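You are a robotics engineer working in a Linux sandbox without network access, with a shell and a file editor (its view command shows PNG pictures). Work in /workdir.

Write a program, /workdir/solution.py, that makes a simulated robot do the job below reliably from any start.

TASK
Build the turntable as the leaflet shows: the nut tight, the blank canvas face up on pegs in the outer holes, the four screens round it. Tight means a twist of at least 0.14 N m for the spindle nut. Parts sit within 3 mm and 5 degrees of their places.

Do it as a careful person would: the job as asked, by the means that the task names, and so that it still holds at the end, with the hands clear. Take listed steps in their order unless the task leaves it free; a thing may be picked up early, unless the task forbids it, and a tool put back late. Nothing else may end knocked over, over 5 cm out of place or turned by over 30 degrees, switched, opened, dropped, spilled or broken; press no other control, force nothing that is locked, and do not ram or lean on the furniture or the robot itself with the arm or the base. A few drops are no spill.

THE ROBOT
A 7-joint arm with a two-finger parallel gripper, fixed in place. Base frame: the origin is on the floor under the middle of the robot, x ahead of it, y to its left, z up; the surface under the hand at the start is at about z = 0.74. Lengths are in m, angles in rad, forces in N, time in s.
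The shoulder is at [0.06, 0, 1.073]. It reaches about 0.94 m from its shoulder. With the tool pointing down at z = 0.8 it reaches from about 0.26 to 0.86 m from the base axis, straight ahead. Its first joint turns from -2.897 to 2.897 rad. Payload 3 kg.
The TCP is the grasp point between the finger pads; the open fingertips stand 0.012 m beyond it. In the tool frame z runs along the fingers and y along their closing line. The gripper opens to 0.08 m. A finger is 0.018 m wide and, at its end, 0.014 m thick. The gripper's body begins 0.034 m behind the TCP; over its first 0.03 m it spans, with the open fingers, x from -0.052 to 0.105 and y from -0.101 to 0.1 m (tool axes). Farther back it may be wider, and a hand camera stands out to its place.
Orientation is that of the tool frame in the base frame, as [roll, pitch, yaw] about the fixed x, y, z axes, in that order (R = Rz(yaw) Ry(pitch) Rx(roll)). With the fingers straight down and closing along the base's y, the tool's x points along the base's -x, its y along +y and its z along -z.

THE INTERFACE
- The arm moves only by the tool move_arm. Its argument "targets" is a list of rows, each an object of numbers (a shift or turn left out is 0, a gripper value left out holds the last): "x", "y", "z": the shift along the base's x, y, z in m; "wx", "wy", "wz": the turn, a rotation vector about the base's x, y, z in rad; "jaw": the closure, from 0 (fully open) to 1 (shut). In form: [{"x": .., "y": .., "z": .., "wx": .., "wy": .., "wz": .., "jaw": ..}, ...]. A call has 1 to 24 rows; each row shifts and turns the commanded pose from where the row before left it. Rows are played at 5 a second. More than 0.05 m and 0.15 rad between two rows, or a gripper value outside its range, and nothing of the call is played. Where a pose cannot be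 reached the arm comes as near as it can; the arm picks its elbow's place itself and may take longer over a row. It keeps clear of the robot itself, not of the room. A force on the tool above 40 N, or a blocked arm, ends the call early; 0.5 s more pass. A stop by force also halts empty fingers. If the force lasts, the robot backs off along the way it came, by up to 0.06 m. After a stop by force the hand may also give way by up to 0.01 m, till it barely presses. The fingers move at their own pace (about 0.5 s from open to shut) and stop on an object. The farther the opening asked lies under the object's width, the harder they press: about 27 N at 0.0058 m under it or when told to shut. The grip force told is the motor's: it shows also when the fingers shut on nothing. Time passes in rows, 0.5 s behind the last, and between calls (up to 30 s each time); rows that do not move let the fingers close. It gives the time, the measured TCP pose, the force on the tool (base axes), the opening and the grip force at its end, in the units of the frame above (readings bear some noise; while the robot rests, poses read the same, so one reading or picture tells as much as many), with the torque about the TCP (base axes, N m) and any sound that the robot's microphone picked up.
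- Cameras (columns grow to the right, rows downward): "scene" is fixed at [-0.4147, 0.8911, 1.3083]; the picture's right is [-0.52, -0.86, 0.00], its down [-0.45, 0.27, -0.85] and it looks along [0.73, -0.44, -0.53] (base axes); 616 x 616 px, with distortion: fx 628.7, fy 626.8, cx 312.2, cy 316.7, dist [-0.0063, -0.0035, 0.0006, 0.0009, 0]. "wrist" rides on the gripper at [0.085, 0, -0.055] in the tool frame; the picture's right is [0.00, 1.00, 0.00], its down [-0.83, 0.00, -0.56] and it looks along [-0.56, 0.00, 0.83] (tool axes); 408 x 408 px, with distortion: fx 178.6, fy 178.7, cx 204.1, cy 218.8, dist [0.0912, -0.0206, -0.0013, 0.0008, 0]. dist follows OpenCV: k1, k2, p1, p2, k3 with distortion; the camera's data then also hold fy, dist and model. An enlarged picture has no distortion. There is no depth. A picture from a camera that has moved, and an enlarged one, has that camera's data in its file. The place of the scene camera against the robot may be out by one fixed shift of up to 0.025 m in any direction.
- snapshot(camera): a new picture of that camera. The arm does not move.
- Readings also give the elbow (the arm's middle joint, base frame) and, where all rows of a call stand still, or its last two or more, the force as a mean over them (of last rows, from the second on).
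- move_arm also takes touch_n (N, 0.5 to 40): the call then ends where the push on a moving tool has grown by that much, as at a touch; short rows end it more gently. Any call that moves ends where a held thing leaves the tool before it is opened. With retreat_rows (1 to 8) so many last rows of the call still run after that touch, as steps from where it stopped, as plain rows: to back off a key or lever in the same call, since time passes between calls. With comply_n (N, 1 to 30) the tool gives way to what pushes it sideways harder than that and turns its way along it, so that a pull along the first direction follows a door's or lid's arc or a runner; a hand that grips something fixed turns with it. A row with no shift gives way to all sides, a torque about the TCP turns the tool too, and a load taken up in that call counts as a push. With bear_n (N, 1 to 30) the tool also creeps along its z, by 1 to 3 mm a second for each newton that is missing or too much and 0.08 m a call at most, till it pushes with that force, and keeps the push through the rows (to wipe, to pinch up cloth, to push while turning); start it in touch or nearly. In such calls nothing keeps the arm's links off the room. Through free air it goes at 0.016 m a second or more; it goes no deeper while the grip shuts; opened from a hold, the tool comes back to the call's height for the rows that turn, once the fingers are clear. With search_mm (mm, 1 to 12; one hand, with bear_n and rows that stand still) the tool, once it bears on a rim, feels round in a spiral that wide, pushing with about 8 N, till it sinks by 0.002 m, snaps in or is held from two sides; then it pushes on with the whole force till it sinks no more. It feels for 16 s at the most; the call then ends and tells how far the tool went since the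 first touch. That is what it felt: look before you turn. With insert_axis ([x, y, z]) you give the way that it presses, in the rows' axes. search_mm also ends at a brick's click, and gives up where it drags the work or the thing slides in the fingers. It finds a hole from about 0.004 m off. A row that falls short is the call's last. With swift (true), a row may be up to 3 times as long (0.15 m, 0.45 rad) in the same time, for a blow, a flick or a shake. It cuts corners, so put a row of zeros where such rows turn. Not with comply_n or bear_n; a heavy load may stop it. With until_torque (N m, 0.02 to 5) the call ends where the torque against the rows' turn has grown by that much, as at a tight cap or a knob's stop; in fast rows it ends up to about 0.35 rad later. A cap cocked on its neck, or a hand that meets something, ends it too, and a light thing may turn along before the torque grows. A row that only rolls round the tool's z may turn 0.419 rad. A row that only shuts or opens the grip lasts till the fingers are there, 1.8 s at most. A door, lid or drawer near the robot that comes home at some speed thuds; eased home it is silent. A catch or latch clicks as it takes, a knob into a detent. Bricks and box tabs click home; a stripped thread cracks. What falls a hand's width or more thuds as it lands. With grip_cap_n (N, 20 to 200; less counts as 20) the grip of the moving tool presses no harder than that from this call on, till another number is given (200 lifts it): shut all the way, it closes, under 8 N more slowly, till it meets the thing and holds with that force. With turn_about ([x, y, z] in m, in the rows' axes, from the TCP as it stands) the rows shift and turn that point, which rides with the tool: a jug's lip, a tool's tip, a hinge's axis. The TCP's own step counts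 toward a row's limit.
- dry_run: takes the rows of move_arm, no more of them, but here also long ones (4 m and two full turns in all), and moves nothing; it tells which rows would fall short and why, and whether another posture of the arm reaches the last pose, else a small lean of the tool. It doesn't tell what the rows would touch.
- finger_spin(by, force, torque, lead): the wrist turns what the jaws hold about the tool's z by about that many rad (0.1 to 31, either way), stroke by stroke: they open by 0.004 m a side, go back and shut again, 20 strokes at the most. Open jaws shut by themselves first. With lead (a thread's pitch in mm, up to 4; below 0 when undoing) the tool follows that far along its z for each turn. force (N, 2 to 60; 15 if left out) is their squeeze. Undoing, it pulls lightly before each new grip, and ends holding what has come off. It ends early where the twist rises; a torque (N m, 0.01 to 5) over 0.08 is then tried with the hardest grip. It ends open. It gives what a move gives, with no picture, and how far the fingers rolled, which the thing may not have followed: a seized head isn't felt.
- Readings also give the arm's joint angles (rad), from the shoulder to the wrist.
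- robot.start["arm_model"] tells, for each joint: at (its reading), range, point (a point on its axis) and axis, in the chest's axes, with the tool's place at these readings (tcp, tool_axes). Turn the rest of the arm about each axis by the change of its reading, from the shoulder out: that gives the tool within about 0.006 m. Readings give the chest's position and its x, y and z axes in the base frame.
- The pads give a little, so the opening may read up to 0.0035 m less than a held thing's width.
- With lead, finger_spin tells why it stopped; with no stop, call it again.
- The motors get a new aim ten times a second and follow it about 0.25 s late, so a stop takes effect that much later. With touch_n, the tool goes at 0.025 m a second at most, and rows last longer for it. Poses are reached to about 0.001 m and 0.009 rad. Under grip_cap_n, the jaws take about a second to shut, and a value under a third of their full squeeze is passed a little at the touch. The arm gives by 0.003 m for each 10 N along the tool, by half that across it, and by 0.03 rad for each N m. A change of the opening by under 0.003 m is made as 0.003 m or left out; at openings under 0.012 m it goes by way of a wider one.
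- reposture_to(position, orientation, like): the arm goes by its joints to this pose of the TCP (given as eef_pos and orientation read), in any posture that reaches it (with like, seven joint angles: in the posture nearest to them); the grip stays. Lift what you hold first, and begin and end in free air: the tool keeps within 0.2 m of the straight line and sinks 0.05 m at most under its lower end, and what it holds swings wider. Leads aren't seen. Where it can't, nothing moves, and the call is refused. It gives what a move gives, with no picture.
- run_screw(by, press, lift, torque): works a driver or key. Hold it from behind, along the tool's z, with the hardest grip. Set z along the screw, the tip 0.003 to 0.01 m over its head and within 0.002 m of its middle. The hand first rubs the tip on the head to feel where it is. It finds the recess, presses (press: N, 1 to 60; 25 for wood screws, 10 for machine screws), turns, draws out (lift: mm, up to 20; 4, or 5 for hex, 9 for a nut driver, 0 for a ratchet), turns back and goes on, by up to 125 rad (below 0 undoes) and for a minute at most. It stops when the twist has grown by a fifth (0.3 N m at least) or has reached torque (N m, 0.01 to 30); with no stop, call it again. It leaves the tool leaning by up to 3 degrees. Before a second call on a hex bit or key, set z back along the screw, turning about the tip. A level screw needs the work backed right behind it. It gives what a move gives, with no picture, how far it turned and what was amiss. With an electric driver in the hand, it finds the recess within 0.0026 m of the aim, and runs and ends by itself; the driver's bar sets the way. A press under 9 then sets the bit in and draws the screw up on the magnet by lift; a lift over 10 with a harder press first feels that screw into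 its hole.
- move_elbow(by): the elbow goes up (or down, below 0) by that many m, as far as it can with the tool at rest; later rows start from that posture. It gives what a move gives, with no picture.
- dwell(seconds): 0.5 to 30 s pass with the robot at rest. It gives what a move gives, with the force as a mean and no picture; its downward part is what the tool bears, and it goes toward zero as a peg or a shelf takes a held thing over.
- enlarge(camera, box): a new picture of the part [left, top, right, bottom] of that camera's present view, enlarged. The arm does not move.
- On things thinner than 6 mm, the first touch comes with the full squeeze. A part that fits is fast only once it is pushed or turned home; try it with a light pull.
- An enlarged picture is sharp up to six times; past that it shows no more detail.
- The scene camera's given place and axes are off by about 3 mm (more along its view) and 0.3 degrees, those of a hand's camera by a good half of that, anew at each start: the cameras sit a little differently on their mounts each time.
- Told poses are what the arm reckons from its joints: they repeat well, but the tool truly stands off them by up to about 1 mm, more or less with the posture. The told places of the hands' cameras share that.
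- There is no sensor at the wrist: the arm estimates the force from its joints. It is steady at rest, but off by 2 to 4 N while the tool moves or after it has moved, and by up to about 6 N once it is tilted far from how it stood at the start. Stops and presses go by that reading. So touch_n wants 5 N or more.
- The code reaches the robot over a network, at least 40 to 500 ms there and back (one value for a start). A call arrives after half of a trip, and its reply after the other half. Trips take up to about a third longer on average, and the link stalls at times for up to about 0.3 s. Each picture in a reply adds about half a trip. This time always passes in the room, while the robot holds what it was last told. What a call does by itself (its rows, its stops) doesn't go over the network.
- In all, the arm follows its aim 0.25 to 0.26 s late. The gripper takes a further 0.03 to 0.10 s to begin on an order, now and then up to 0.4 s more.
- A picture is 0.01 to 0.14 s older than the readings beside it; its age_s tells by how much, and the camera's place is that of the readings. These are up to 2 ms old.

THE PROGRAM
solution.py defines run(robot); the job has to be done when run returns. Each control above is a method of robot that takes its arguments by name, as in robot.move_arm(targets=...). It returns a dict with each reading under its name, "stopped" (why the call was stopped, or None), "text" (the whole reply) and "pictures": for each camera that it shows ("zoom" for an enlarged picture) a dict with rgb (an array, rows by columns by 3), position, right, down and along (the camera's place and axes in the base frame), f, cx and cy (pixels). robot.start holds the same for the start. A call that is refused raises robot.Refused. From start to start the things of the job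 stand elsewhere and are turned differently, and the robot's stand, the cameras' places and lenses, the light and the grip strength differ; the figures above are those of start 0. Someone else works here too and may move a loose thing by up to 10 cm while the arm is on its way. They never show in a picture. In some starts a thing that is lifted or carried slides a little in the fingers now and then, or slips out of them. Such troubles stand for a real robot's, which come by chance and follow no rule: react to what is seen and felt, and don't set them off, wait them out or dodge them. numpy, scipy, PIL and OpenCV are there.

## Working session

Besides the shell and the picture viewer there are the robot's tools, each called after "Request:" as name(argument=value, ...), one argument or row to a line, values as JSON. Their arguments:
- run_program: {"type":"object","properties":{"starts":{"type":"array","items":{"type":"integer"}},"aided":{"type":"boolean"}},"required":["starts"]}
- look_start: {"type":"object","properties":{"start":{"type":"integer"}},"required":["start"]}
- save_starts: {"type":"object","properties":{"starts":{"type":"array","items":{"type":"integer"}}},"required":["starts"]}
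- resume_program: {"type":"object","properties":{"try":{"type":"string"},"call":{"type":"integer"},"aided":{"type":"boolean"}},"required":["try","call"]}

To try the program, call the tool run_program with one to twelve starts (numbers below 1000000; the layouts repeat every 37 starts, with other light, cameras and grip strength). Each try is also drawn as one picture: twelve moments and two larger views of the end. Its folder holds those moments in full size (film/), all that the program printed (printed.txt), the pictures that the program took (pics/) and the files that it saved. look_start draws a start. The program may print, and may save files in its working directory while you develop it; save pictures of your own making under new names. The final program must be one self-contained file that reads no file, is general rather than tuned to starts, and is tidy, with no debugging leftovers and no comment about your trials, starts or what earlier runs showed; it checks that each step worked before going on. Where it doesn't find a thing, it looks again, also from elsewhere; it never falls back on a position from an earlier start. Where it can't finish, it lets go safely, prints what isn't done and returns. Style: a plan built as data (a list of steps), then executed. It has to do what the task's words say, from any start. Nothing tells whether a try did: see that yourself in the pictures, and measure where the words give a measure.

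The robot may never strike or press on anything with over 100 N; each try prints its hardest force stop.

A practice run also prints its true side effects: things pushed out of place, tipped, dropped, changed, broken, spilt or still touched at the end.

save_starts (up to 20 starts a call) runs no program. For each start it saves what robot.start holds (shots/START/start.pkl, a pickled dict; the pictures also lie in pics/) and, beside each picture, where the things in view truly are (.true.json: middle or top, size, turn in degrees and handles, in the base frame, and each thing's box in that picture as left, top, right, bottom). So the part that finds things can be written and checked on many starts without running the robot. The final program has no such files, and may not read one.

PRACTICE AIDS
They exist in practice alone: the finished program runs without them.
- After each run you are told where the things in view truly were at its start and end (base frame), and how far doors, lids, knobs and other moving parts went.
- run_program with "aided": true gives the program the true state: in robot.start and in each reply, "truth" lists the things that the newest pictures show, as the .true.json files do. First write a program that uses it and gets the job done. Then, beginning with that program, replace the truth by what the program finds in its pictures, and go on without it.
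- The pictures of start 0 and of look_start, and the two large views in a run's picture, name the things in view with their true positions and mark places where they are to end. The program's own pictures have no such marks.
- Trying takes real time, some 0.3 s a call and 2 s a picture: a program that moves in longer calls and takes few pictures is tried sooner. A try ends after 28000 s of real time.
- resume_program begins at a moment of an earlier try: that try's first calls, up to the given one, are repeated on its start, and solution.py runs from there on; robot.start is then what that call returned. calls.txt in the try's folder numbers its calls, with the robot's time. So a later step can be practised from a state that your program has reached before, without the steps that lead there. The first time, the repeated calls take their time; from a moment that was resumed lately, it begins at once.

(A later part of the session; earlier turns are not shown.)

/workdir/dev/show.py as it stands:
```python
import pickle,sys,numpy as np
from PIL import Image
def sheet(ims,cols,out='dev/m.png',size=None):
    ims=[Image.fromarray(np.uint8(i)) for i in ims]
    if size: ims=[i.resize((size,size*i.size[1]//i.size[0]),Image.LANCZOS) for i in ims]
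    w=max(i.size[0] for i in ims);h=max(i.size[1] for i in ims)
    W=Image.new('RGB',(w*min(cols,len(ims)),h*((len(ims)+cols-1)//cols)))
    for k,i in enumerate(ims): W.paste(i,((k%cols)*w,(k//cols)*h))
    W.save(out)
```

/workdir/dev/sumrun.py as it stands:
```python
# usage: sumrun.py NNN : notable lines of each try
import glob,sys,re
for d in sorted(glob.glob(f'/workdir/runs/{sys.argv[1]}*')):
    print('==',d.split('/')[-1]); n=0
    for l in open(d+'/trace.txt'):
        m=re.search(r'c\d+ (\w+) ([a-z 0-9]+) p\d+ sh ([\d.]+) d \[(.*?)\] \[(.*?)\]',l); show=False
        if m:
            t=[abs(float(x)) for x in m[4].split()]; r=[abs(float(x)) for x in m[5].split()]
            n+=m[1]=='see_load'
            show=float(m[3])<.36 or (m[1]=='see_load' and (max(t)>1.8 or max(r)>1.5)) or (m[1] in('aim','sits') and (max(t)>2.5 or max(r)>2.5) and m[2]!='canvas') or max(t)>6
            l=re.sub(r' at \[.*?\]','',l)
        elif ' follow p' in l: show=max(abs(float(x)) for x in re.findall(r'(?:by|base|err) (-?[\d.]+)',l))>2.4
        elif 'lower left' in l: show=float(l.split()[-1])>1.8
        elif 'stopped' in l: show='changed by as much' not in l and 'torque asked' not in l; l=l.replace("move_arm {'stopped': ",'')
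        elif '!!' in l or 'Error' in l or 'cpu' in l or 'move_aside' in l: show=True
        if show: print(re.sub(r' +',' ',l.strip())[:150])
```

```bash
cd /workdir && cat src/f_planning.py src/g_handling.py
```

```text
# ---------------------------------------------------------------- planning

# Boxes round the hand in the tool's frame, mirrored in y; those of a finger count from its pad.
JAW = np.array([[(-9.5, 9.5), (0, 14.5), (-6, 12)], [(-9.5, 9.5), (7, 20), (-12.5, -7)],
                [(-10.5, 10.5), (10, 27), (-34, -12.5)]]) * MM
BODY = np.array([[(-33, 33), (0, 103), (-128, -33)], [(-53, -32), (0, 20), (-82, -34)],
                 [(32, 60), (0, 14), (-128, -62)], [(60, 117), (0, 22), (-97, -54)],
                 [(82, 103), (0, 22), (-60, -44)]]) * MM
RISE = np.outer((0, 6, 14, 26, 45, 70), UP) * MM
HOVER = 0.1


@dataclass(eq=False)
class Grip:
    """The tool's pose in a thing's frame, the jaws' openings on it and round it, and its drawback."""
    pose: np.ndarray
    width: float
    opening: float
    cost: float = 0.0


@dataclass(eq=False)
class Stance:
    """One way for the arm to hold a thing at a pose; posture is that above it."""
    cost: float
    pose: np.ndarray
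    posture: np.ndarray
    goal: int


def low_grip(lean, x=0.0, clear=2 * MM):
    """The tool's pose with the lowest corner of its pads just clear of a thing's underside."""
    height = clear + 12 * MM * np.cos(lean) + 9.5 * MM * abs(np.sin(lean))
    return pointing_down((x - 3 * MM * np.sin(lean), 0, height), 0, lean)


def peg_grip(lean):
    """Keeps the pads clear of the arm when the peg is seated, and of the table when it lies."""
    c, s = abs(np.cos(lean)), abs(np.sin(lean))
    aside = 12 * s + 9.5 * c - 10 if s > 0.6 else 3 * s
    return pointing_down(np.array([-np.sign(lean) * aside, 0, 12 * c + 9.5 * s - 7.3]) * MM, 0, lean)


def screen_grip(lean, past):
    """Off the middle of the top edge, so far that the camera looks down past the screen's end."""
    return pointing_down(np.array([101 * np.cos(33 * DEG - lean) - 116 - past, 0, 95]) * MM, 0, lean)


def grips_for(thing):
    leans = np.array([0, 12, -12, 22, -22, 32, -42]) * DEG
    if thing.shape is PEG:
        leans = np.r_[leans, np.array([45, 50, -62, -68, 70, 90, -90]) * DEG]
        poses = [(peg_grip(a), abs(a) * 2) for a in leans]
    elif thing.shape in (YELLOW, ORANGE):
        poses = [(low_grip(a, x * MM), abs(a) * 3 + abs(x + 30) / 60) for a in leans for x in (-42, 42, -66, 66)]
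    elif thing.shape is HUB:
        poses = [(turn(z=(45 + off) * DEG) @ low_grip(a, clear=7 * MM), abs(a) * 3 + (off / 22) ** 2)
                 for a in leans for off in (0, -12, 12, -30, 30, 45)]
    elif thing.shape is SCREEN:
        grips = [Grip(screen_grip(a * DEG, past), 3 * MM, 15 * MM, abs(a) / 15 + past / 12)
                 for a in (0, 8, -8, 16, -16) for past in (15, 35, 55)]
        return sorted(grips, key=lambda grip: grip.cost)
    else:
        poses = [(low_grip(a, clear=(3 if thing.shape is NUT else 2) * MM), abs(a) * 3) for a in leans]
    width = np.ptp(thing.shape.corners[:, 1])
    grips = [Grip(pose, width, width + room * MM, cost + extra) for pose, cost in poses for room, extra in ((12, 0), (6, 1.2))]
    return sorted(grips, key=lambda grip: grip.cost)


def turns_of(thing):
    """The turns about its own axis that leave a thing as it is."""
    period = kind_of(thing.name).period
    return [turn(z=yaw) for yaw in np.arange(0, 2 * np.pi - 0.01, period or 15 * DEG)]


class Room:
    """What the arm has to keep clear of."""

    def __init__(self, chain, things):
        self.chain = chain
        self.cloud = np.concatenate([np.zeros((1, 3)), *[carry(t.pose, t.shape.skin) for t in things]])
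        self.tree = cKDTree(self.cloud)

    def hand_gaps(self, tools, width, opening, sweep=RISE):
        """For each pose, the gaps of the hand's boxes to things and to the table, while it sweeps."""
        boxes = np.r_[JAW + np.array([(0, 0), (width / 2, opening / 2), (0, 0)]), BODY]
        corners = np.concatenate([grid(x, (-y[1], y[1]), z) for x, y, z in boxes])
        low, high = np.float32(boxes).transpose(2, 0, 1)[:, :, :, None]
        gaps = []
        for tool in tools:
            lowest = carry(tool, corners)[:, 2].reshape(len(boxes), -1).min(1) - TABLE
            near = self.cloud[self.tree.query_ball_point(carry(tool, (0.02, 0, -0.06)), 0.16)] if lowest.min() > 0 else []
            local = np.float32(carry(inv(tool), (np.reshape(near, (-1, 1, 3)) - sweep).reshape(-1, 3)))
            local[:, 1] = np.abs(local[:, 1])
            local = local[(local[:, 2] < 0.03) & ((local[:, 2] < -0.015) | (np.abs(local[:, 0]) < 0.03))].T.copy()
            outside = np.maximum(np.maximum(low - local, local - high), 0)
            gap = np.sqrt((outside ** 2).sum(1).min(1, initial=1))
            gaps.append(np.minimum(gap, np.where((lowest > MM) & (np.arange(len(boxes)) == 0), 1, lowest)))
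        return np.array(gaps)

    def link_gaps(self, postures):
        """For each posture, the gap that wrist and forearm leave."""
        tools, points, _ = self.chain.forward(postures)
        line = np.stack([*[tools[:, :3, 3] - back * tools[:, :3, 2] for back in (0.14, 0.22)], points[:, 5], points[:, 3]], 1)
        balls = np.concatenate([line[:, :-1] + s * np.diff(line, axis=1) for s in np.arange(0, 1, 0.2)], 1)
        return (np.minimum(self.tree.query(balls)[0], balls[..., 2] - TABLE) - np.tile((50, 60, 65), 5) * MM).min(1)

    def passes(self, postures, opening, load):
        """Whether the arm can go through the postures with its load (points in the tool's frame)."""
        tools = self.chain.forward(postures)[0]
        points = np.concatenate([carry(tool, load) for tool in tools])
        gaps = (self.tree.query(points)[0], points[:, 2] - TABLE, self.link_gaps(postures),
                self.hand_gaps(tools, 0, opening, RISE[:1]))
        return min(gap.min(initial=1) for gap in gaps) > 18 * MM

    def reach(self, tools, near):
        """What it costs to pass through the poses, and the posture at the first of them."""
        for q in self.chain.postures(tools[-1], near):
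            way = self.chain.solve(np.array(tools), [q] * len(tools), relax=False)
            if not np.isnan(way).any() and np.abs(way - q).max() < 0.9 and self.link_gaps(way).min() > 5 * MM:
                return self.chain.strain(way).max() + 0.1 * np.abs(way[0] - near).sum(), way[0]
        return np.inf, None

    def stance(self, goals, turns, grip, near, sweep=RISE, limit=np.inf):
        """The best way to hold a thing at one of the goals, if one costs less than the limit."""
        poses = [goal @ T for goal in goals for T in turns]
        tools = np.array([pose @ grip.pose for pose in poses])
        costs = crowding(self.hand_gaps(tools, grip.width, grip.opening, sweep)) + 30 * tools[:, 2, 1] ** 2
        best = None
        for k in np.argsort(costs, kind="stable"):
            if costs[k] < limit:
                cost, posture = self.reach([shift(z=HOVER) @ tools[k], tools[k]], near)
                if costs[k] + cost < limit:
                    best, limit = Stance(costs[k] + cost, poses[k], posture, k // len(turns)), costs[k] + cost - 0.25
        return best

    def way_out(self, thing):
        """The slide that frees a thing from under a neighbour before it is lifted."""
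        if thing.shape is SCREEN or thing.astray:
            return np.zeros(3)
        skin = carry(thing.pose, thing.shape.skin)
        above = cKDTree(self.cloud[self.cloud[:, 2] > skin[:, 2].min() + 2 * MM])
        slides = [np.zeros(3)] + [carry(turn(z=a * DEG), (far * MM, 0, 0)) for far in (5, 10, 15) for a in range(0, 360, 30)]
        gaps = np.array([above.query(skin + slide + RISE[:, None], distance_upper_bound=6 * MM)[0].min() for slide in slides])
        merit = np.minimum(gaps, 6 * MM) - np.linalg.norm(slides, axis=1) / 4 - (gaps < 3 * MM)
        return slides[merit.argmax() if gaps[0] < 3 * MM <= gaps.max() else 0]

    def transfer(self, thing, goals, near, grips=None):
        """The best grip for taking a thing to one of the goals, with the stances at both ends."""
        turns, best, limit = turns_of(thing), None, 30.0
        sweep = np.r_[RISE, RISE + self.way_out(thing)]
        sweep = np.unique(sweep, axis=0)
        for grip in grips or grips_for(thing):
            if grip.cost < limit:
                take = self.stance([thing.pose], turns, grip, near, sweep, limit - grip.cost)
                put = take and self.stance(goals, turns, grip, take.posture, RISE, limit - grip.cost - take.cost)
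                if put:
                    best, limit = (grip, take, put), grip.cost + take.cost + put.cost - 0.5
        return best


def crowding(gaps):
    """A cost for each row of gaps: 0 where there is room, infinite where the hand does not fit."""
    return np.where(gaps.min(-1) < 1.2 * MM, np.inf, (np.maximum(0, 1 - gaps / (9 * MM)) ** 3 * 6).sum(-1))


# ---------------------------------------------------------------- looking, taking and putting

FINE = 0.55 * MM
PEGS = [f"peg {k}" for k in (1, 2, 3, 4)]
SCREENS = [f"screen {k}" for k in (1, 2, 3, 4)]
PARTS = ["yellow arm", "orange arm", "hub", "slide ring", "nut", "collar", *PEGS]


@dataclass
class Load:
    """What the hand holds: the grip as last seen, and where the thing was taken from."""
    thing: Thing
    grip: Grip
    source: np.ndarray


def corners(thing):
    return carry(thing.pose, thing.shape.corners)


def extent(thing):
    """What a close picture takes in: a screen's near end, and so much round the nut that its lobes blur."""
    if thing.shape is SCREEN:
        return carry(thing.pose, np.minimum(SCREEN.corners, (-0.03, 1, 1)))
    return carry(thing.pose, thing.shape.corners * ((3.2, 3.2, 1) if thing.shape is NUT else 1))


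def differ(a, b, period, within=8 * MM):
    """Whether two poses of a thing differ by more than a survey can tell."""
    turned = abs(wrap(yaw_of(a) - yaw_of(b), period)) if period else np.linalg.norm(a[:3, 2] - b[:3, 2])
    return np.linalg.norm(at(a) - at(b)) > within or turned > 8 * DEG


class Worker:
    """Knows where things are, and moves them."""

    def __init__(self, robot):
        self.arm, self.failures = Arm(robot), (Trouble, ValueError, robot.Refused)
        self.things, self.mounted = {}, []
        self.load = self.survey = None
        self.errand = "", []

    def holds(self):
        """Whether the fingers are still kept apart by the load."""
        width = self.load.grip.width
        return self.arm.width > max(width - 6 * MM, width / 3)

    def check_hold(self):
        if not self.holds():
            raise Trouble(f"the {self.load.thing.name} has left the fingers")

    def others(self, *apart):
        return [t for t in self.things.values() if t not in (*apart, self.load and self.load.thing)]

    def picture(self, points, margin=8 * MM):
        """A picture of the points that knows what the load hides."""
        picture = self.arm.picture(points, margin)
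        if self.load:
            picture.held = [Thing("load", self.load.thing.shape, picture.tool @ inv(self.load.grip.pose))]
        return picture

    def around(self, thing, within=0.12):
        return [t for t in self.others(thing) if t.shape is not SCREEN and distance(t, at(thing.pose)) < within]

    def room(self, *apart):
        return Room(self.arm.chain, self.others(*apart))

    def turning(self):
        return [name for name in self.mounted if name not in ("base", "spindle", "nut", *SCREENS)]

    def group_of(self, thing):
        """The names of the things that go along with a thing."""
        racked = [name for name in SCREENS if name in self.things and name not in self.mounted]
        groups = self.turning(), self.mounted, ["canvas", "stand"]
        return next((group for group in groups if thing.name in group), [thing.name, *racked * (thing.shape is RACK)])

    def shift_all(self, names, change):
        for name in names:
            self.things[name].pose = change @ self.things[name].pose

    def travel(self, posture):
        """Goes to a posture, as low as the things on the way allow."""
        arm, load = self.arm, self.load
        room = self.room()
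        points = carry(inv(load.grip.pose), load.thing.shape.skin[::5]) if load else np.zeros((1, 3))
        points = np.r_[points, points + (0, 0, 15 * MM)]
        ends = np.array([arm.joints, posture])
        tools, raised = arm.chain.forward(ends)[0], ends
        for level in tools[:, 2, 3].min() + np.arange(0, 0.3, 0.03):
            higher = arm.chain.solve(np.array([shift(z=max(level - T[2, 3], 0)) @ T for T in tools]), raised, relax=False)
            raised = np.where(np.isnan(higher), raised, higher)
            if room.passes(np.linspace(*raised, 4 + int(np.ptp(raised, axis=0).max() * 12)), arm.width, points):
                break
        else:
            raise Trouble("there is no free way for the arm")
        arm.go(moved_to(arm.tool, at(arm.tool) + at(arm.chain.forward(raised[0])[0][0]) - at(tools[0])))
        arm.swing(raised[1])
        arm.go(tools[1], 10 * MM)

    def visit(self, *tools):
        """Goes to the easiest of the tool's poses."""
        room = self.room()
        free = [T for T, gaps in zip(tools, room.hand_gaps(tools, 0, 0.08)) if gaps.min() > 20 * MM]
        cost, posture = min((room.reach([T], self.arm.joints) for T in free), key=lambda r: r[0], default=(0, None))
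        if posture is None:
            raise Trouble("the hand cannot get to where it would look from")
        self.travel(posture)
        self.arm.play([{}])

    def look_down(self, height=0.2):
        """Brings the hand over the middle of the turntable."""
        base = self.things["base"].pose
        self.visit(*[base @ turn(z=k * np.pi / 2) @ pointing_down((0.02, 0, height), 0) for k in range(4)])

    def look_over_table(self, offset=0.0):
        """Finds the base and all that is not yet mounted; offset turns the views to look from elsewhere."""
        pictures, azimuths = [], np.array([95, 52, 9, -34]) * DEG + offset
        for azimuth in azimuths[::1 if self.arm.joints[0] > 0.5 else -1]:
            above = moved_to(flat(0, 0, 0, azimuth), (*self.arm.chain.shoulder[:2], TABLE + 0.455))
            self.visit(pointing_down(carry(above, (0.45, 0, 0)), azimuth))
            pictures += self.arm.tiles()
        self.survey = Survey(pictures)
        self.find_turntable()
        self.find_parts()

    def find_turntable(self):
        base = self.survey.find("base", [])
        if base is None:
            raise Trouble("the base is not found")
        if not self.mounted:
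            self.things.update(base=base, spindle=Thing("spindle", SPINDLE, base.pose))
            self.mounted = ["base", "spindle"]
        before = self.things["base"].pose
        if differ(base.pose, before, np.pi / 2):
            yaw = yaw_of(before) + wrap(yaw_of(base.pose) - yaw_of(before), np.pi / 2)
            self.shift_all(self.mounted, flat(*at(base.pose), yaw) @ inv(before))
        cross = carry(base.pose, box((-70, 70), (-70, 70), (54,)))
        self.follow_turn(max(self.survey.showing(base), key=lambda picture: picture.sees(cross).sum()), 180)

    def find_parts(self):
        """The part of the errand is looked for last, as it may have fallen on the others."""
        before, (wanted, seats) = list(self.things.values()), self.errand
        names = [name for name in ("leaflet", "holder", "rack") if name not in self.things]
        names += [name for name in ("canvas", *PARTS) if name not in self.mounted]
        names.sort(key=lambda name: (family(name) == wanted, list(KINDS).index(family(name))))
        self.things = {name: t for name, t in self.things.items() if name not in names}
        for name in names:
            thing = self.survey.find(name, self.others(), seats if name == names[-1] and family(name) == wanted else ())
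            if thing:
                same = [t for t in before if t.shape is thing.shape and t.astray == thing.astray
                        and not differ(t.pose, thing.pose, kind_of(name).period, 6 * MM)]
                self.things[name] = replace([*same, thing][0], name=name)
        if "canvas" in self.things and "stand" not in self.things:
            self.things["stand"] = Thing("stand", STAND, self.stand_pose())

    def stand_pose(self):
        """The stand under the canvas has its long side across the way from the base."""
        canvas = self.things["canvas"].pose
        x, y, _ = carry(inv(canvas), at(self.things["base"].pose))
        return canvas @ turn(z=np.pi / 2 * (abs(x) > abs(y)))

    def locate(self, thing, pictures, spread, within=0.0, least=0.3):
        """Measures a thing in close pictures, after a search within so far round it."""
        trial, others = replace(thing), self.around(thing)
        if within:
            snap(trial, pictures[-1:], others, within, 3 * DEG * (spread[5] > 0.05), blur=3.5)
        if fit_resting(trial, pictures, spread, others) < least:
            raise Trouble(f"the {thing.name} is not where it was")
        self.shift_all(self.group_of(thing), trial.pose @ inv(thing.pose))

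    def follow_turn(self, picture, span=42):
        """The cross spins freely: finds how far it has turned since it was last seen, up to span degrees."""
        axle, names, results = self.things["spindle"].pose, self.turning(), []
        if names:
            self.shift_all(names, shift(*(at(axle) - at(self.things[names[0]].pose))[:2]))
        steps = np.linspace(-2 * MM, 2 * MM, 7)
        moves = grid(steps, steps, 0, 0, 0, np.linspace(-3, 3, 13) * DEG)
        for angle in np.arange(-span, span + 1, 6) * DEG:
            change = axle @ turn(z=angle) @ inv(axle)
            parts = [replace(self.things[name], pose=change @ self.things[name].pose) for name in names]
            scores = sum(scan(part, [picture], moves, axle, parts, 3) for part in parts if part.shape not in (RING, COLLAR))
            if np.any(scores):
                results.append((scores.max() * (0.87 - 0.02 * abs(angle) if angle else 1), angle + moves[scores.argmax(), 5]))
        self.shift_all(names, axle @ turn(z=max(results, default=(0, 0))[1]) @ inv(axle))

    def check_neighbours(self, thing):
        """Makes sure that the loose things round a thing still lie where they were seen."""
        near = [t for t in self.around(thing, 0.17) if t.name in PARTS and t.name not in self.mounted]
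        picture = near and self.arm.picture(np.concatenate([corners(t) for t in near]))
        for other in near:
            if picture.sees(carry(other.pose, other.shape.skin), self.around(other)).mean() > 0.6:
                self.locate(other, [picture], leeway(other), 6 * MM, least=0.22)

    def sight(self, thing, tool):
        """Measures a thing from two heights over the tool's pose at it; returns the pictures."""
        relative, pictures = inv(thing.pose) @ tool, []
        for height, within in ((HOVER, 8 * MM), (0.045, 2 * MM)):
            self.arm.go(shift(z=height) @ thing.pose @ relative, 10 * MM)
            pictures.append(self.arm.picture(extent(thing), 4 * MM + within))
            self.locate(thing, pictures[-1:], leeway(thing), within)
        self.locate(thing, pictures, leeway(thing))
        return pictures

    def approach(self, thing, grip, stance):
        """Looks at the thing closely, or at the rack for a screen, and brings the open fingers round it."""
        arm, thing.pose = self.arm, stance.pose
        arm.jaws(grip.opening)
        self.travel(stance.posture)
        self.check_neighbours(thing)
        pictures = self.sight(self.things["rack"] if thing.shape is SCREEN else thing, thing.pose @ grip.pose)
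        if thing.shape is PEG and lies(thing):
            turn_cone_right(thing, pictures, self.around(thing))
            if thing.pose[:3, 2] @ stance.pose[:3, 2] < 0:
                raise Trouble("the peg lies the other way round")
        tool = thing.pose @ grip.pose
        if self.room(thing).hand_gaps([tool], grip.width, grip.opening).min() < 0.3 * MM:
            raise Trouble(f"there is no room for the fingers at the {thing.name}")
        arm.go(shift(z=np.ptp(corners(thing)[:, 2]).clip(0.015, 0.03)) @ tool, FINE)
        arm.go(tool, FINE, speed=0.03, touch_n=8)

    def take(self, thing, grip, stance):
        """Grips a thing and lifts it."""
        self.approach(thing, grip, stance)
        arm, slide = self.arm, self.room(thing).way_out(thing)
        arm.jaws(0, grip_cap_n=40)
        if not max(grip.width - 5 * MM, grip.width / 3) < arm.width < grip.width + 2 * MM:
            raise Trouble(f"the fingers did not get the {thing.name}")
        along_pads = untwist(inv(thing.pose @ grip.pose) @ arm.tool) * (1, 0, 1, 0, 1, 0)
        self.load = Load(thing, replace(grip, pose=grip.pose @ twist(along_pads)), thing.pose)
        if slide.any():
            arm.go(shift(*slide + 0.7 * MM * UP) @ arm.tool, MM, speed=0.02, touch_n=10)
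        lifted, rest = shift(z=0.03) @ arm.tool, shift(*slide) @ thing.pose
        arm.move(lifted, speed=0.05)
        if self.see_load() > 7 * MM and self.let_down(rest):
            raise Trouble(f"the {thing.name} slid in the fingers")
        arm.go(lifted, speed=0.05)

    def let_down(self, rest):
        """Lowers the load as it hangs, and lets go if it gets down to the level of its rest."""
        load = self.load
        hanging, shape = self.arm.tool @ inv(load.grip.pose), load.thing.shape
        height = carry(hanging, shape.corners)[:, 2].min() - carry(rest, shape.corners)[:, 2].min()
        if self.lower(shift(z=-height) @ hanging, force=6) > 7 * MM:
            return False
        self.release(beneath(hanging, rest))
        return True

    def see_load(self):
        """Measures how the load sits in the fingers; returns how far it has slid."""
        arm, thing, grip = self.arm, self.load.thing, self.load.grip
        self.check_hold()
        shape = pinched_canvas(arm.width + 0.05 * MM) if thing.shape is CANVAS else thing.shape
        thing = Thing(thing.name, shape, arm.tool @ inv(grip.pose))
        picture = arm.picture(extent(thing))
        thing.pose = picture.tool @ inv(grip.pose)
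        if find_in_hand(thing, picture) < 0.25:
            raise Trouble(f"the {thing.name} is not seen in the fingers")
        before, grip.pose = grip.pose, inv(thing.pose) @ picture.tool
        return np.linalg.norm(at(grip.pose) - at(before))

    def bring(self, stance, entry, aim=None, aside=0.0):
        """Carries the load to just above its entry into a seat; returns the seat's pose.

        aim measures the seat in the pictures so far and returns its pose. A load that would hide
        the seat waits so far aside for the first of them.
        """
        arm, load, seat, pictures = self.arm, self.load, stance.pose, []
        self.travel(stance.posture)
        for height, offset in ((entry + 0.04, aside), (entry + 0.01, 0)):
            arm.go(shift(z=height) @ seat @ load.grip.pose @ shift(y=offset), MM)
            self.see_load()
            seat = aim(pictures) if aim else seat
        if self.room().hand_gaps([seat @ load.grip.pose], load.grip.width, load.grip.opening).min() < 0.1 * MM:
            raise Trouble(f"the {load.thing.name} has slid too far in the fingers")
        arm.go(shift(z=entry + 3 * MM) @ seat @ load.grip.pose, FINE, speed=0.025, touch_n=15)
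        return seat

    def lower(self, seat, beyond=2.5 * MM, force=7):
        """Lowers the load till it touches; returns how far above the seat that is."""
        self.arm.move(shift(z=-beyond) @ seat @ self.load.grip.pose, speed=0.02, touch_n=force)
        return self.height_over(seat)

    def height_over(self, seat):
        self.check_hold()
        return (self.arm.tool @ inv(self.load.grip.pose))[2, 3] - seat[2, 3]

    def release(self, rest):
        """Opens the fingers, at first only just, and backs off upward; rest is where the thing should then be."""
        arm, load = self.arm, self.load
        if load.thing.shape is not SCREEN:
            arm.jaws(load.grip.width + 2.5 * MM)
        arm.jaws(load.grip.opening)
        load.thing.pose, self.load = rest, None
        arm.go(shift(z=0.02) @ arm.tool, speed=0.05)
        arm.go(shift(z=0.035) @ arm.tool)

    def set_down(self, stance):
        """Puts the load on the table."""
        seat = self.bring(stance, 0.02)
        self.lower(seat, force=6)
        self.load.thing.astray = False
        self.release(seat)

    def put_back(self):
        """Lowers the load by feel where it came from."""
        arm, load = self.arm, self.load
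        stance = self.room().stance([load.source], turns_of(load.thing), load.grip, arm.joints)
        seat = stance.pose if stance else shift(z=3 * MM) @ load.source
        self.visit(shift(z=HOVER) @ seat @ load.grip.pose)
        arm.go(shift(z=0.04) @ seat @ load.grip.pose, FINE)
        self.lower(seat, force=6)
        self.release(seat)

    def move_aside(self, thing, suits):
        """Lays a thing on a free spot from which it can go on, as told by suits."""
        room, pose = self.room(thing), turn(z=yaw_of(thing.pose))
        if thing.shape is PEG and lies(thing):
            pose = turn(z=np.arctan2(thing.pose[1, 2], thing.pose[0, 2])) @ LYING
        level = TABLE - carry(pose, thing.shape.corners)[:, 2].min()
        yaws = np.arange(0, 2 * np.pi, np.pi / 4) if lies(thing) or thing.shape in (YELLOW, ORANGE) else [0]
        for spot in itertools.islice(self.survey.free_spots(self.others(thing), self.arm.chain.shoulder), 6):
            for yaw in sorted(yaws, key=lambda yaw: abs(wrap(yaw))):
                goal = moved_to(turn(z=yaw) @ pose, (*spot, level))
                laid = Thing(thing.name, thing.shape, goal)
                skin = carry(goal, thing.shape.skin)
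                if room.tree.query(skin)[0].min() > 15 * MM and self.survey.on_table(skin) and suits(laid):
                    plan = room.transfer(thing, [goal], self.arm.joints)
                    if plan:
                        self.take(thing, *plan[:2])
                        self.set_down(plan[2])
                        return True
        return False

    def stance_at(self, goals, thing, grip):
        stance = self.room(thing).stance(goals, turns_of(thing), grip, self.arm.joints)
        if not stance:
            raise Trouble(f"there is no way for the hand with the {thing.name}")
        return stance

    def fetch(self, thing, goals, grips=None):
        """Takes a thing so that it can go to one of the goals; returns the stance there."""
        def plan_for(candidate, *apart):
            return self.room(thing, *apart).transfer(candidate, goals, self.arm.joints, grips)

        if self.load:
            return self.stance_at(goals, thing, self.load.grip)
        for _ in range(3):
            plan = plan_for(thing)
            if plan:
                self.take(thing, *plan[:2])
                return plan[2]
            loose = [t for t in self.around(thing) if t.name in PARTS and t.name not in self.mounted]
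            loose.sort(key=lambda t: distance(t, at(thing.pose)))
            can_take = self.room(thing).transfer(thing, [thing.pose], self.arm.joints)
            if not (can_take and self.move_aside(thing, plan_for)
                    or any(self.move_aside(other, lambda laid: distance(laid, at(thing.pose)) > 0.08) for other in loose)):
                break
        raise Trouble(f"there is no way to take the {thing.name}")
```

```bash
cd /workdir && cat src/h_building.py src/i_canvas.py src/j_screens.py src/z_run.py
```

```text
# ---------------------------------------------------------------- the turntable

SPINDLE_TOP = 72 * MM
ASIDE = 0.06
VIEW_OFFSETS = np.array([0, -12, 7, -21]) * DEG


class Builder(Worker):
    """The steps of the leaflet."""

    def need(self, name, seats=()):
        """The part that is to go to one of the seats next."""
        self.errand = family(name), seats
        if name not in self.things:
            raise Trouble(f"the {name} is not found")
        return self.things[name]

    def arrived(self, thing, seats, within=4 * MM):
        """Whether the last look over the table found the part in one of its seats; if so, it is mounted."""
        for seat in seats:
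            if not differ(thing.pose, seat, 0, within):
                thing.pose, thing.astray = flat(*at(seat), yaw_of(thing.pose)), False
                self.mounted.append(thing.name)
                return True
        return False

    def measure_camera(self):
        """Measures how the camera sits on the hand."""
        error, share = camera_error(self.arm.finger_pictures())
        if share < 0.25:
            raise Trouble("the fingers are not seen clearly")
        self.arm.error = error

    def find_all(self):
        """Looks over the table, and again from elsewhere while something is missing."""
        for offset in VIEW_OFFSETS[:3]:
            self.look_over_table(offset)
            if self.things.keys() >= {"leaflet", "rack", "canvas", *PARTS}:
                return

    def measure_base(self):
        """Measures the base by its posts, and by them how far the told height of the hand is off."""
        base = self.things["base"]
        headings = yaw_of(base.pose) + np.arange(4) * np.pi / 2
        self.visit(*[pointing_down(at(base.pose) + 0.19 * UP, heading) for heading in headings])
        pictures = [self.arm.picture(carry(base.pose, post) + 0.03 * UP, 0.045) for post in grid(*[(-0.12, 0.12)] * 2, (0,))]
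        self.locate(base, pictures, leeway(base), 6 * MM, least=0.2)
        seen = replace(base)
        fit(seen, pictures, np.r_[MM, MM, 2 * MM, 0, 0, 0], self.around(base), reaches=(4, 3, 2, 2))
        self.arm.correct_height(base.pose[2, 3] - seen.pose[2, 3])

    def aim_by(self, guide, seat):
        """Measures a mounted part anew, for a seat that goes along with it."""
        relative, turns = inv(guide.pose) @ seat, guide.name in self.turning()

        def aim(pictures):
            points = corners(guide) if turns else carry(guide.pose, [(0, 0, 0.04), (0, 0, SPINDLE_TOP)])
            middle = at(guide.pose @ relative)
            pictures.append(self.picture(np.clip(points, middle - 0.07, middle + 0.07), 8 * MM if turns else 14 * MM))
            if turns and len(pictures) == 1:
                self.follow_turn(pictures[0])
            self.locate(guide, pictures, np.r_[1.5 * MM, 1.5 * MM, 0.4 * MM, 0, 0, 0.03 * turns],
                        3 * MM * (len(pictures) == 1), least=0.22)
            return guide.pose @ relative
        return aim

    def seat(self, stance, entry, aim, aside=0.0, beyond=2.5 * MM, short=2 * MM):
        """Lowers the load till it is at most so short of its seat; if it is held up, feels round and looks anew."""
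        for _ in range(3):
            seat = self.bring(stance, entry, aim, aside)
            left = self.lower(seat, beyond)
            if left > short:
                self.arm.play([{}] * 3, bear_n=10, search_mm=2.5, insert_axis=[0, 0, -1])
                left = self.height_over(seat)
            if left < short:
                return seat
            self.arm.go(shift(z=entry + 0.02 - left) @ self.arm.tool, speed=0.04)
        raise Trouble(f"the {self.load.thing.name} does not go home")

    def sits(self, thing, seat, play=0.0, within=2.2 * MM):
        """Whether a picture shows the thing in the seat; play is how far it may lie to the side."""
        seen = Thing(thing.name, thing.shape, seat)
        picture = self.arm.picture(corners(seen) if play else extent(seen))
        others = [t for t in self.around(seen) if t is not thing]
        if play:
            snap(seen, [picture], others, play, play * 8, blur=2.5)
        spread = np.r_[MM + play, MM + play, 2 * MM, 0.02, 0.02, 0.04 * bool(kind_of(thing.name).period)]
        share = fit(seen, [picture], spread, others)
        off = untwist(inv(seat) @ seen.pose)
        return share > 0.38 and np.linalg.norm(off[:3]) < within and np.linalg.norm(off[3:]) < 4 * DEG

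    def confirm(self, thing, **tolerance):
        """Checks that a thing sits where it was put, from up to three sides, and counts it as mounted."""
        thing.astray = False
        self.mounted.append(thing.name)
        for aside in (0, 0.03, -0.06):
            self.arm.go(shift(z=abs(aside) / 2) @ self.arm.tool @ shift(y=aside))
            if aside and thing.name in self.turning():
                self.follow_turn(self.picture(corners(thing), 0.04))
            if self.sits(thing, thing.pose, **tolerance):
                return
        self.mounted.remove(thing.name)
        raise Trouble(f"the {thing.name} does not sit right")

    def thread_on(self, name, height, guide="spindle", quarters=(0,), drop=0.0):
        """Puts a part on the spindle, at a height over the table, turned by quarters from its guide.

        It is let go so far above its seat as drop tells, where the spindle stops the hand.
        """
        axle, guide = self.things["spindle"].pose, self.things[guide]
        seats = [flat(*at(axle) + height * UP, yaw_of(guide.pose) + k * np.pi / 2) for k in quarters]
        thing = self.need(name, seats)
        if not self.arrived(thing, seats):
            stance = self.fetch(thing, [shift(z=drop) @ seat for seat in seats])
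            aim = self.aim_by(guide, stance.pose)
            seat = self.seat(stance, SPINDLE_TOP - height - drop, aim, ASIDE, 0 if drop else 2.5 * MM)
            self.release(shift(z=-drop) @ seat)
            self.confirm(thing)

    def tighten_nut(self, torque):
        """Sets the nut on the thread, unless it is there already, and spins it down."""
        arm, spindle = self.arm, self.things["spindle"]
        start, home = (spindle.pose @ shift(z=SPINDLE_TOP - depth * MM) for depth in (1, 8))
        nut = self.need("nut", [start, home])
        upright = [grip for grip in grips_for(nut) if grip.pose[2, 2] < -0.9999]
        if np.linalg.norm(at(nut.pose) - at(start @ shift(z=-3 * MM))) < 8 * MM:
            self.approach(nut, upright[0], self.stance_at([nut.pose], nut, upright[0]))
        else:
            stance = self.fetch(nut, [start], upright)
            self.seat(stance, MM, self.aim_by(spindle, stance.pose), ASIDE)
            self.load = None
        nut.pose = spindle.pose @ shift(z=SPINDLE_TOP - 8 * MM)
        for _ in range(6):
            stopped = arm.note(arm.robot.finger_spin(by=20, force=15, torque=torque, lead=1.25))
            if stopped and "torque asked" in stopped:
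                break
        else:
            raise Trouble("the nut does not get tight")
        arm.go(shift(z=0.045) @ arm.tool)
        self.confirm(nut)

    def holes(self):
        """The outer holes of the cross that have no peg yet, as the arm and the peg's pose in its frame."""
        seats = [(self.things[name], shift(x, 0, 24 * MM)) for name in ("yellow arm", "orange arm") for x in (-0.08, 0.08)]
        pegs = [at(self.things[name].pose) for name in PEGS if name in self.mounted]
        return [(bar, hole) for bar, hole in seats if all(np.linalg.norm(at(bar.pose @ hole) - peg) > 0.03 for peg in pegs)]

    def insert_peg(self):
        """Puts a peg in a free hole: one that lies first, else one that is easy to take."""
        holes = self.holes()
        seats = [bar.pose @ hole for bar, hole in holes]
        loose = sorted(set(PEGS) - set(self.mounted))
        pegs = [self.need(name, seats) for name in [name for name in loose if name in self.things] or loose]
        if not any(self.arrived(peg, seats) for peg in pegs):
            pegs.sort(key=lambda peg: not lies(peg))
            plans = ((peg, self.room(peg).transfer(peg, seats, self.arm.joints)) for peg in pegs)
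            peg = next((peg for peg, plan in plans if plan and plan[1].cost < 4), pegs[0])
            stance = self.fetch(peg, seats)
            self.release(self.seat(stance, 13 * MM, self.aim_by(holes[stance.goal][0], stance.pose), beyond=1.5 * MM))
            self.confirm(peg)

    def see_cross(self, span=42):
        """Looks down on the cross; returns the turn that would bring it square to the base."""
        base = self.things["base"].pose
        self.look_down()
        self.follow_turn(self.picture(carry(base, box((-100, 100), (-100, 100), (40, 90)))), span)
        return wrap(yaw_of(base) - yaw_of(self.things["yellow arm" if "yellow arm" in self.mounted else "hub"].pose), np.pi / 2)

    def square_cross(self):
        """Turns the cross square to the base, with a peg loosely between the fingers."""
        arm, axle = self.arm, self.things["spindle"].pose
        for _ in range(3):
            angle = self.see_cross()
            if abs(angle) < 2.5 * DEG:
                return
            tools = [self.things["yellow arm"].pose @ turn(z=k * np.pi / 2) @ pointing_down((-0.089, 0, 0.026), heading)
                     for k in range(4) for heading in (0, np.pi)]
            arm.jaws(0.04)
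            self.visit(*[shift(z=0.07) @ tool for tool in tools])
            tool = min(tools, key=lambda tool: np.linalg.norm(shift(z=0.07) @ tool - arm.tool))
            changes = [axle @ turn(z=share * angle) @ inv(axle) for share in np.linspace(0, 1, 6)[1:]]
            arm.go(tool, MM, touch_n=7)
            arm.jaws(25.5 * MM)
            arm.move(*[change @ tool for change in changes], speed=0.02, touch_n=10)
            self.shift_all(self.turning(), changes[-1])
            arm.jaws(0.04)
            arm.go(shift(z=0.07) @ arm.tool)
        raise Trouble("the cross does not get square to the base")

    def back_off(self):
        """Takes the hand up from whatever it was at."""
        arm, load = self.arm, self.load
        if load and not self.holds():
            load.thing.pose, self.load = beneath(arm.tool @ inv(load.grip.pose), load.source), None
        if not self.load:
            arm.jaws(max(arm.width, 0.011) + 4 * MM)
        arm.go(shift(z=0.06) @ arm.tool, speed=0.05)

    def recover(self, attempt):
        """Frees the hand and looks over the table again, each time from elsewhere; a screen stays in the hand."""
        self.back_off()
        if self.load and self.load.thing.shape is not SCREEN:
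            self.put_back()
        if not self.load:
            self.look_over_table(VIEW_OFFSETS[attempt % len(VIEW_OFFSETS)])
            self.measure_base()
            if "hub" in self.mounted:
                self.see_cross(180)

    def let_go(self):
        """Leaves the hand empty and clear: the load goes back where it came from, or else down where it is."""
        arm = self.arm
        with contextlib.suppress(*self.failures):
            self.back_off()
            if self.load:
                self.put_back()
        if self.load:
            with contextlib.suppress(*self.failures):
                arm.move(beneath(arm.tool, shift(z=TABLE + 0.015)), speed=0.03, touch_n=6)
                self.release(self.load.source)


# ---------------------------------------------------------------- the canvas

STAND_EDGE = shift(65 * MM), 19 * DEG


def side_grip(side):
    """The tool in the canvas's frame: from -x, beside the stand, and turned out to clear the base's posts."""
    tool = from_axes((0, side, 0), (0, 0, side), (1, 0, 0), (0, 0, 0))
    return flat(-64 * MM, side * 48.5 * MM, CANVAS_THICK / 2, side * 5 * DEG) @ tool


def peg_line(grip):
    """The line on which a tipped canvas touches the two pegs that are farthest from the hand."""
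    return turn(z=-np.sign(grip[1, 3]) * np.pi / 4) @ shift(60.5 * MM), 21 * DEG


def tipped(rest, hinge, share=1.0):
    """A canvas tipped from its rest by a share of the angle; a hinge is a frame and an angle about its y."""
    frame, angle = hinge
    return rest @ frame @ turn(y=share * angle) @ inv(frame)


def tipping(rest, hinge, grip, count=18):
    """The hand's poses and openings from beside a level canvas to a flat grip on the tipped one.

    The gripper's body is too wide for a level grip so near the table. So the hand comes in steeply,
    and flattens as its lower pad raises the canvas's edge.
    """
    below = -np.sign(grip[2, 1])

    def hand(share, drop=0.0, slack=2.5 * MM):
        pitch = (1 - share) * 45 * DEG
        opening = (CANVAS_THICK + 18 * MM * np.sin(pitch) + slack) / np.cos(pitch)
        heel = tipped(rest, hinge, share) @ grip @ shift(0, below * CANVAS_THICK / 2, -6 * MM)
        return shift(z=-drop) @ heel @ turn(x=-below * pitch) @ shift(0, -below * opening / 2, 6 * MM), opening

    under, wide = hand(0, 4 * MM, 12 * MM)
    outside = shift(*-28 * MM * rest[:3, 0]) @ under
    return [(outside, wide), (under, wide), hand(0, 2 * MM, 7 * MM), *map(hand, np.linspace(0, 1, count))]


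class CanvasLayer(Builder):
    """Takes the canvas from its stand to the pegs."""

    def way_cost(self, rest, hinge, grip, near):
        """What a tipping way costs, and the postures above its open and its shut end."""
        room, way = self.room(self.things["canvas"]), tipping(rest, hinge, grip, 4)
        tools = [shift(z=HOVER) @ way[0][0], *[tool for tool, _ in way], shift(z=HOVER) @ way[-1][0]]
        crowded = crowding(np.min([room.hand_gaps([tool], opening, opening, RISE[:1])[0] for tool, opening in way], axis=0))
        cost, posture = room.reach(tools, near) if np.isfinite(crowded) else (np.inf, None)
        return crowded + cost, posture

    def canvas_seat(self, quarters):
        return self.things["yellow arm"].pose @ flat(0, 0, 34 * MM, quarters * np.pi / 2)

    def plan_canvas(self):
        """The best way to take the canvas: its pose, the grip, the arm's posture and the side of the cross."""
        plans, near = [], self.arm.joints
        for grip in map(side_grip, (-1, 1)):
            puts = [self.way_cost(self.canvas_seat(k), peg_line(grip), grip, near)[0] for k in range(4)]
            for rest in (self.stand_pose() @ turn(z=k * np.pi) for k in range(2)):
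                cost, posture = self.way_cost(rest, STAND_EDGE, grip, near)
                plans.append((cost + min(puts), rest, grip, posture, np.argmin(puts)))
        cost, *plan = min(plans, key=lambda plan: plan[0])
        if np.isinf(cost):
            raise Trouble("there is no way to take the canvas")
        return plan

    def take_canvas(self, canvas, grip, posture):
        arm, (outside, opening) = self.arm, tipping(canvas.pose, STAND_EDGE, grip)[0]
        arm.jaws(opening)
        self.travel(posture)
        self.sight(canvas, outside)
        (outside, _), (under, _), *raising = tipping(canvas.pose, STAND_EDGE, grip)
        arm.go(outside, MM, touch_n=8)
        arm.go(under, MM, touch_n=8)
        arm.follow(raising, touch_n=15)
        arm.jaws(0, grip_cap_n=40)
        if not CANVAS_THICK / 2 < arm.width < CANVAS_THICK + 3 * MM:
            raise Trouble("the fingers did not get the canvas")
        self.load = Load(canvas, Grip(grip, arm.width, 0.02), canvas.pose)
        arm.go(shift(z=0.05) @ arm.tool, speed=0.05)

    def level_canvas(self, seat, hinge):
        """Sets the tipped canvas on its hinge line, lets it down and draws the fingers out."""
        arm, load = self.arm, self.load
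        if self.lower(seat, 0, force=6) > 5 * MM:
            raise Trouble("the canvas is held up")
        rest = seat @ inv(tipped(np.eye(4), hinge))
        (outside, _), *way = tipping(rest, hinge, load.grip.pose)
        load.thing.pose, self.load = rest, None
        arm.follow(way[::-1], touch_n=15)
        arm.go(outside, touch_n=8)
        arm.go(shift(z=0.07) @ arm.tool)

    def lay_canvas(self):
        seats = [self.canvas_seat(0)]
        arm, canvas = self.arm, self.need("canvas", seats)
        if self.arrived(canvas, seats, 8 * MM):
            return
        canvas.pose, grip, posture, quarters = self.plan_canvas()
        self.take_canvas(canvas, grip, posture)
        rest, hinge = self.canvas_seat(quarters), peg_line(grip)
        seat, posture = tipped(rest, hinge), self.way_cost(rest, hinge, grip, arm.joints)[1]
        stance = Stance(0, seat, arm.chain.solve(shift(z=HOVER) @ seat @ grip, posture)[0], 0)
        guide = self.things[("orange arm", "yellow arm")[quarters % 2]]
        self.level_canvas(self.bring(stance, 16 * MM, self.aim_by(guide, seat)), hinge)
        self.mounted.append("canvas")

    def put_back(self):
        load = self.load
        if load.thing.shape is not CANVAS:
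            return super().put_back()
        seat = tipped(load.source, STAND_EDGE)
        self.visit(shift(z=HOVER) @ seat @ load.grip.pose)
        self.arm.go(shift(z=0.02) @ seat @ load.grip.pose, FINE)
        return self.level_canvas(seat, STAND_EDGE)

    def nudge(self, side):
        """Pushes the canvas's -x side into line, with a finger on either side of the peg."""
        arm = self.arm
        tools = [side @ pointing_down((-84.1 * MM, 0, 16 * MM), heading) for heading in (0, np.pi)]
        back = shift(*-12 * MM * side[:3, 0])
        self.visit(*[shift(z=0.06) @ back @ tool for tool in tools])
        tool = min(tools, key=lambda tool: -tool[:3, 0] @ arm.tool[:3, 0])
        arm.go(back @ tool, FINE, touch_n=7)
        arm.move(tool, speed=0.02, touch_n=7)
        arm.go(back @ arm.tool)
        arm.go(shift(z=0.06) @ arm.tool)

    def centre_canvas(self):
        canvas = self.things["canvas"]
        self.arm.jaws(0.07)
        self.see_cross()
        if not self.sits(canvas, canvas.pose, play=7 * MM, within=1.7 * MM):
            for k in range(4):
                self.nudge(self.canvas_seat(k))
            self.see_cross()
            if not self.sits(canvas, canvas.pose, play=7 * MM, within=2.5 * MM):
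                raise Trouble("the canvas does not sit right")


# ---------------------------------------------------------------- the screens

BASE_SLOTS = [turn(z=k * np.pi / 2) @ shift(0, 124.2 * MM, 14 * MM) for k in range(4)]
POST_HEIGHT = 50 * MM


def board_warmth(pose, picture):
    """The screens look alike from slot to slot; the wood under them tells where the rack ends."""
    board = carry(pose, box(np.arange(-70, 71, 5), np.arange(-60, 61, 5), (0,)))
    red, _, blue = sample(picture.rgb, picture.project(board)[None])[0].T
    return np.log((red + 3) / (blue + 3)).mean()


class ScreenSetter(CanvasLayer):
    """Takes the screens from their rack to the slots of the base."""

    def find_screens(self):
        """Tells the screens in the rack apart, from close above it."""
        rack = self.need("rack")
        self.visit(*[rack.pose @ turn(z=a) @ pointing_down((x, 0, 0.2), 0) for a in (0, np.pi) for x in (-0.05, -0.1)])
        picture = self.arm.picture(corners(self.things.pop("rack")), 0.04)
        rack.pose = max((rack.pose @ shift(y=y * MM) for y in (-32, 0, 32)), key=lambda pose: board_warmth(pose, picture))
        snap(rack, [picture], (), 12 * MM, 3 * DEG, blur=3.5)
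        if fit_resting(rack, [picture], leeway(rack), ()) < 0.3:
            raise Trouble("the rack is not where it was")
        self.things["rack"] = replace(rack, shape=RACK)
        self.things.update({name: Thing(name, SCREEN, rack.pose @ slot) for name, slot in zip(SCREENS, RACK_SLOTS)})

    def aim_at_slot(self, seat):
        base = self.things["base"]
        relative = inv(base.pose) @ seat

        def aim(pictures):
            posts = carry(base.pose @ relative, grid((-0.124, 0.124), (0,), (0, POST_HEIGHT)))
            pictures += [self.picture(posts, 0.02), self.picture(posts[:2], 0.02)]
            self.locate(base, pictures, np.r_[1.5 * MM, 1.5 * MM, 0.4 * MM, 0, 0, 0.005],
                        3 * MM * (len(pictures) == 2))
            return base.pose @ relative
        return aim

    def set_screen(self, name):
        """Lowers a screen into free slots; one that left the fingers over its slots is only looked at."""
        base, screen = self.things["base"], self.need(name)
        standing = [at(self.things[other].pose) for other in SCREENS if other in self.mounted]
        seats = [base.pose @ slot for slot in BASE_SLOTS]
        seats = [seat for seat in seats if all(np.linalg.norm(at(seat) - other) > 0.05 for other in standing)]
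        home = self.things["rack"].pose @ RACK_SLOTS[SCREENS.index(name)]
        below = min([home, *seats], key=lambda seat: np.linalg.norm((at(seat) - at(screen.pose))[:2]))
        if self.load or below is home:
            screen.pose = home @ shift(np.clip(carry(inv(home), at(screen.pose))[0], -0.02, 0.02))
            stance = self.fetch(screen, seats)
            aim = self.aim_at_slot(stance.pose)
            self.release(self.seat(stance, POST_HEIGHT + 4 * MM, aim, beyond=8 * MM, short=12 * MM))
            self.arm.go(shift(*0.5 * (at(base.pose) - at(screen.pose))[:2], 0.04) @ self.arm.tool)
        else:
            screen.pose = below
            self.look_down(0.25)
        self.confirm(screen, play=2.5 * MM, within=5 * MM)

    def inspect(self):
        """Looks once more at the canvas and the screens, and takes the hand away."""
        self.arm.jaws(0.08)
        self.look_down(0.3)
        wrong = [name for name in ("canvas", *SCREENS)
                 if not self.sits(self.things[name], self.things[name].pose, play=2.5 * MM, within=5 * MM)]
        if wrong:
            raise Trouble("not seen in place: " + ", ".join(wrong))


PLAN = [
    ("measure the camera", Builder.measure_camera, {}),
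    ("find the parts", Builder.find_all, {}),
    ("measure the base", Builder.measure_base, {}),
    ("slide ring on the spindle", Builder.thread_on, dict(name="slide ring", height=14 * MM, drop=19 * MM)),
    ("hub on the ring", Builder.thread_on, dict(name="hub", height=26 * MM)),
    ("yellow arm in the hub", Builder.thread_on, dict(name="yellow arm", height=40 * MM, guide="hub", quarters=(0, 1))),
    ("orange arm across it", Builder.thread_on, dict(name="orange arm", height=40 * MM, guide="yellow arm", quarters=(1,))),
    ("collar on the cross", Builder.thread_on, dict(name="collar", height=54 * MM)),
    ("nut tight", Builder.tighten_nut, dict(torque=0.2)),
    ("measure the base after the nut", Builder.measure_base, {}),
    *[(f"peg {k} in an outer hole", Builder.insert_peg, {}) for k in (1, 2, 3, 4)],
    ("cross square to the base", Builder.square_cross, {}),
    ("canvas on the pegs", CanvasLayer.lay_canvas, {}),
    ("canvas between the cones", CanvasLayer.centre_canvas, {}),
    ("cross still square", Builder.square_cross, {}),
    ("measure the base for the screens", Builder.measure_base, {}),
    ("find the screens", ScreenSetter.find_screens, {}),
    *[(f"{name} in its slots", ScreenSetter.set_screen, dict(name=name)) for name in SCREENS],
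    ("last look", ScreenSetter.inspect, {}),
]
ATTEMPTS = 5


def run(robot):
    builder = ScreenSetter(robot)
    for index, (title, step, arguments) in enumerate(PLAN):
        for attempt in range(ATTEMPTS):
            try:
                if attempt:
                    builder.recover(attempt - 1)
                step(builder, **arguments)
                break
            except builder.failures as trouble:
                print(f"{title}: {trouble}")
        else:
            builder.let_go()
            print("Not done: " + "; ".join(title for title, _, _ in PLAN[index:]))
            return
```

```bash
cd /workdir && cat dev/t_stray.py && cat dev/V.py | head -80 && python dev/sumrun.py 029_start58 | head -60; ls runs | tail -20
```

```text
exec(open('dev/V.py').read())
def surveys(D):
    L=D['log']; used={n for f in D['fits'] for n in f['pics']}; out=[]; n=4
    while n+24<=len(L):
        if all(abs(L[k]['f']-L[n]['f'])<.1*L[n]['f'] and k not in used for k in range(n,n+24)) and all(np.allclose(L[n]['tool'],L[k]['tool'],atol=2e-3) for k in range(n,n+6)): out.append(range(n,n+24)); n+=24
        else: n+=1
    return out
if __name__=='__main__':
    D=pickle.load(open('runs/027_start2/log.pkl','rb')); S=surveys(D); print(S)
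    w=Worker.__new__(Worker); w.things={}; w.mounted=[]; w.load=None; w.errand='',[]
    for r in S[:3]:
        t0=time.time(); w.survey=Survey([mkpic(D['log'][n]) for n in r]); w.find_turntable(); w.find_parts()
        print(f'{time.time()-t0:.0f}s',' '.join(f"{n}{'(A)'*t.astray}{at(t.pose).round(3)}" for n,t in w.things.items()))
        w.errand='slide ring',[w.things['base'].pose@shift(z=.014)]
    print(list(itertools.islice(w.survey.free_spots(w.others(),np.array([.06,0,1])),3)))
import glob,pickle,sys,time,os,json
sys.path.insert(0,'/workdir/dev')
from show import sheet
for f in sorted(glob.glob('/workdir/src/[a-y]_*.py')): exec(compile(open(f).read(),f,'exec'))
np.set_printoptions(precision=4,suppress=True,linewidth=170)
def mkpic(e,error=None):
    p=Picture.__new__(Picture)
    p.rgb=np.float32(cv2.imdecode(e['rgb'],1)); p.f=e['f']; p.centre=e['centre']; p.tool=e['tool']; p.mount=e['mount']; p.opening=e['opening']; p._tensors={}; p.held=[]
    p.correct(e['error'] if error is None else error); p.tag=e['tag']; p.q=e['q']; return p
def load(run):
    D=pickle.load(open(glob.glob(f'/workdir/runs/{run}/log.pkl')[0],'rb')); E=D['log'][-1]['error']
    return [mkpic(e,E) for e in D['log']],D
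def draw(pic,things,others=(),k=2,gain=1,crop=None):
    im=cv2.resize(np.uint8(np.clip(255*(pic.rgb/255)**(1/gain),0,255)),None,fx=k,fy=k,interpolation=cv2.INTER_CUBIC)
    for t in things:
        pts,n=outline(t,pic,others,spacing=5)
        for u in (pic.project(pts)+.5)*k-.5: cv2.circle(im,tuple(np.int32(u*16)),14,(0,255,255),-1,cv2.LINE_AA,4)
    return im
def true_thing(t):
    n=t['name']; c=t['centre']; y=t['yaw']*DEG
    S={'turntable base':BASE,'slide ring':RING,'hub':HUB,'yellow arm':YELLOW,'orange arm':ORANGE,'brass collar':COLLAR,'spindle nut':NUT,'canvas peg':PEG,'blank canvas':CANVAS,'splash screen':SCREEN}[n]
    if n=='canvas peg': return Thing(n,S,flat(*c,y-np.pi/2)@turn(y=np.pi/2) if t['tilt']>45 else flat(*c,y))
    return Thing(n,S,flat(c[0],c[1],t['foot_top_z'][0],y))
def truths(s): return [true_thing(t) for t in json.load(open(f'/workdir/shots/{s%37}/pics/000_scene.true.json'))['things']]
== 029_start58
57.7 c62 'stopped in row 3: the held thing left the tool; the commande'} tcp [0.621 0.049 0.8143] F [0.4, -1.3, -1.4] w 0.0
57.7 c62 !! travel the hand was stopped in row 3: the held thing left the tool; the commanded pose is now the measured one
586.4 c395 follow p167 by -2.5 off base -2.3 err -1.0
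680.9 c462 follow p183 by 0.5 off base -2.5 err -0.8
727.5 c496 follow p191 by -1.0 off base -2.6 err -0.7
767.7 c524 see_load canvas p198 sh 0.86 d [ 4.6 0.1 -10.7] [-0. -6.2 0. ] | true-est [ 0.1 -0.3 0.1] tilt 21
1015.2 c725 cpu 134.567343061
028_start30
028_start31
028_start32
028_start5
028_start7
028_start8
029_start41
029_start43
029_start45
029_start50
029_start51
029_start55
029_start56
029_start58
029_start59
029_start60
029_start61
029_start62
030_start43
031_start51
```

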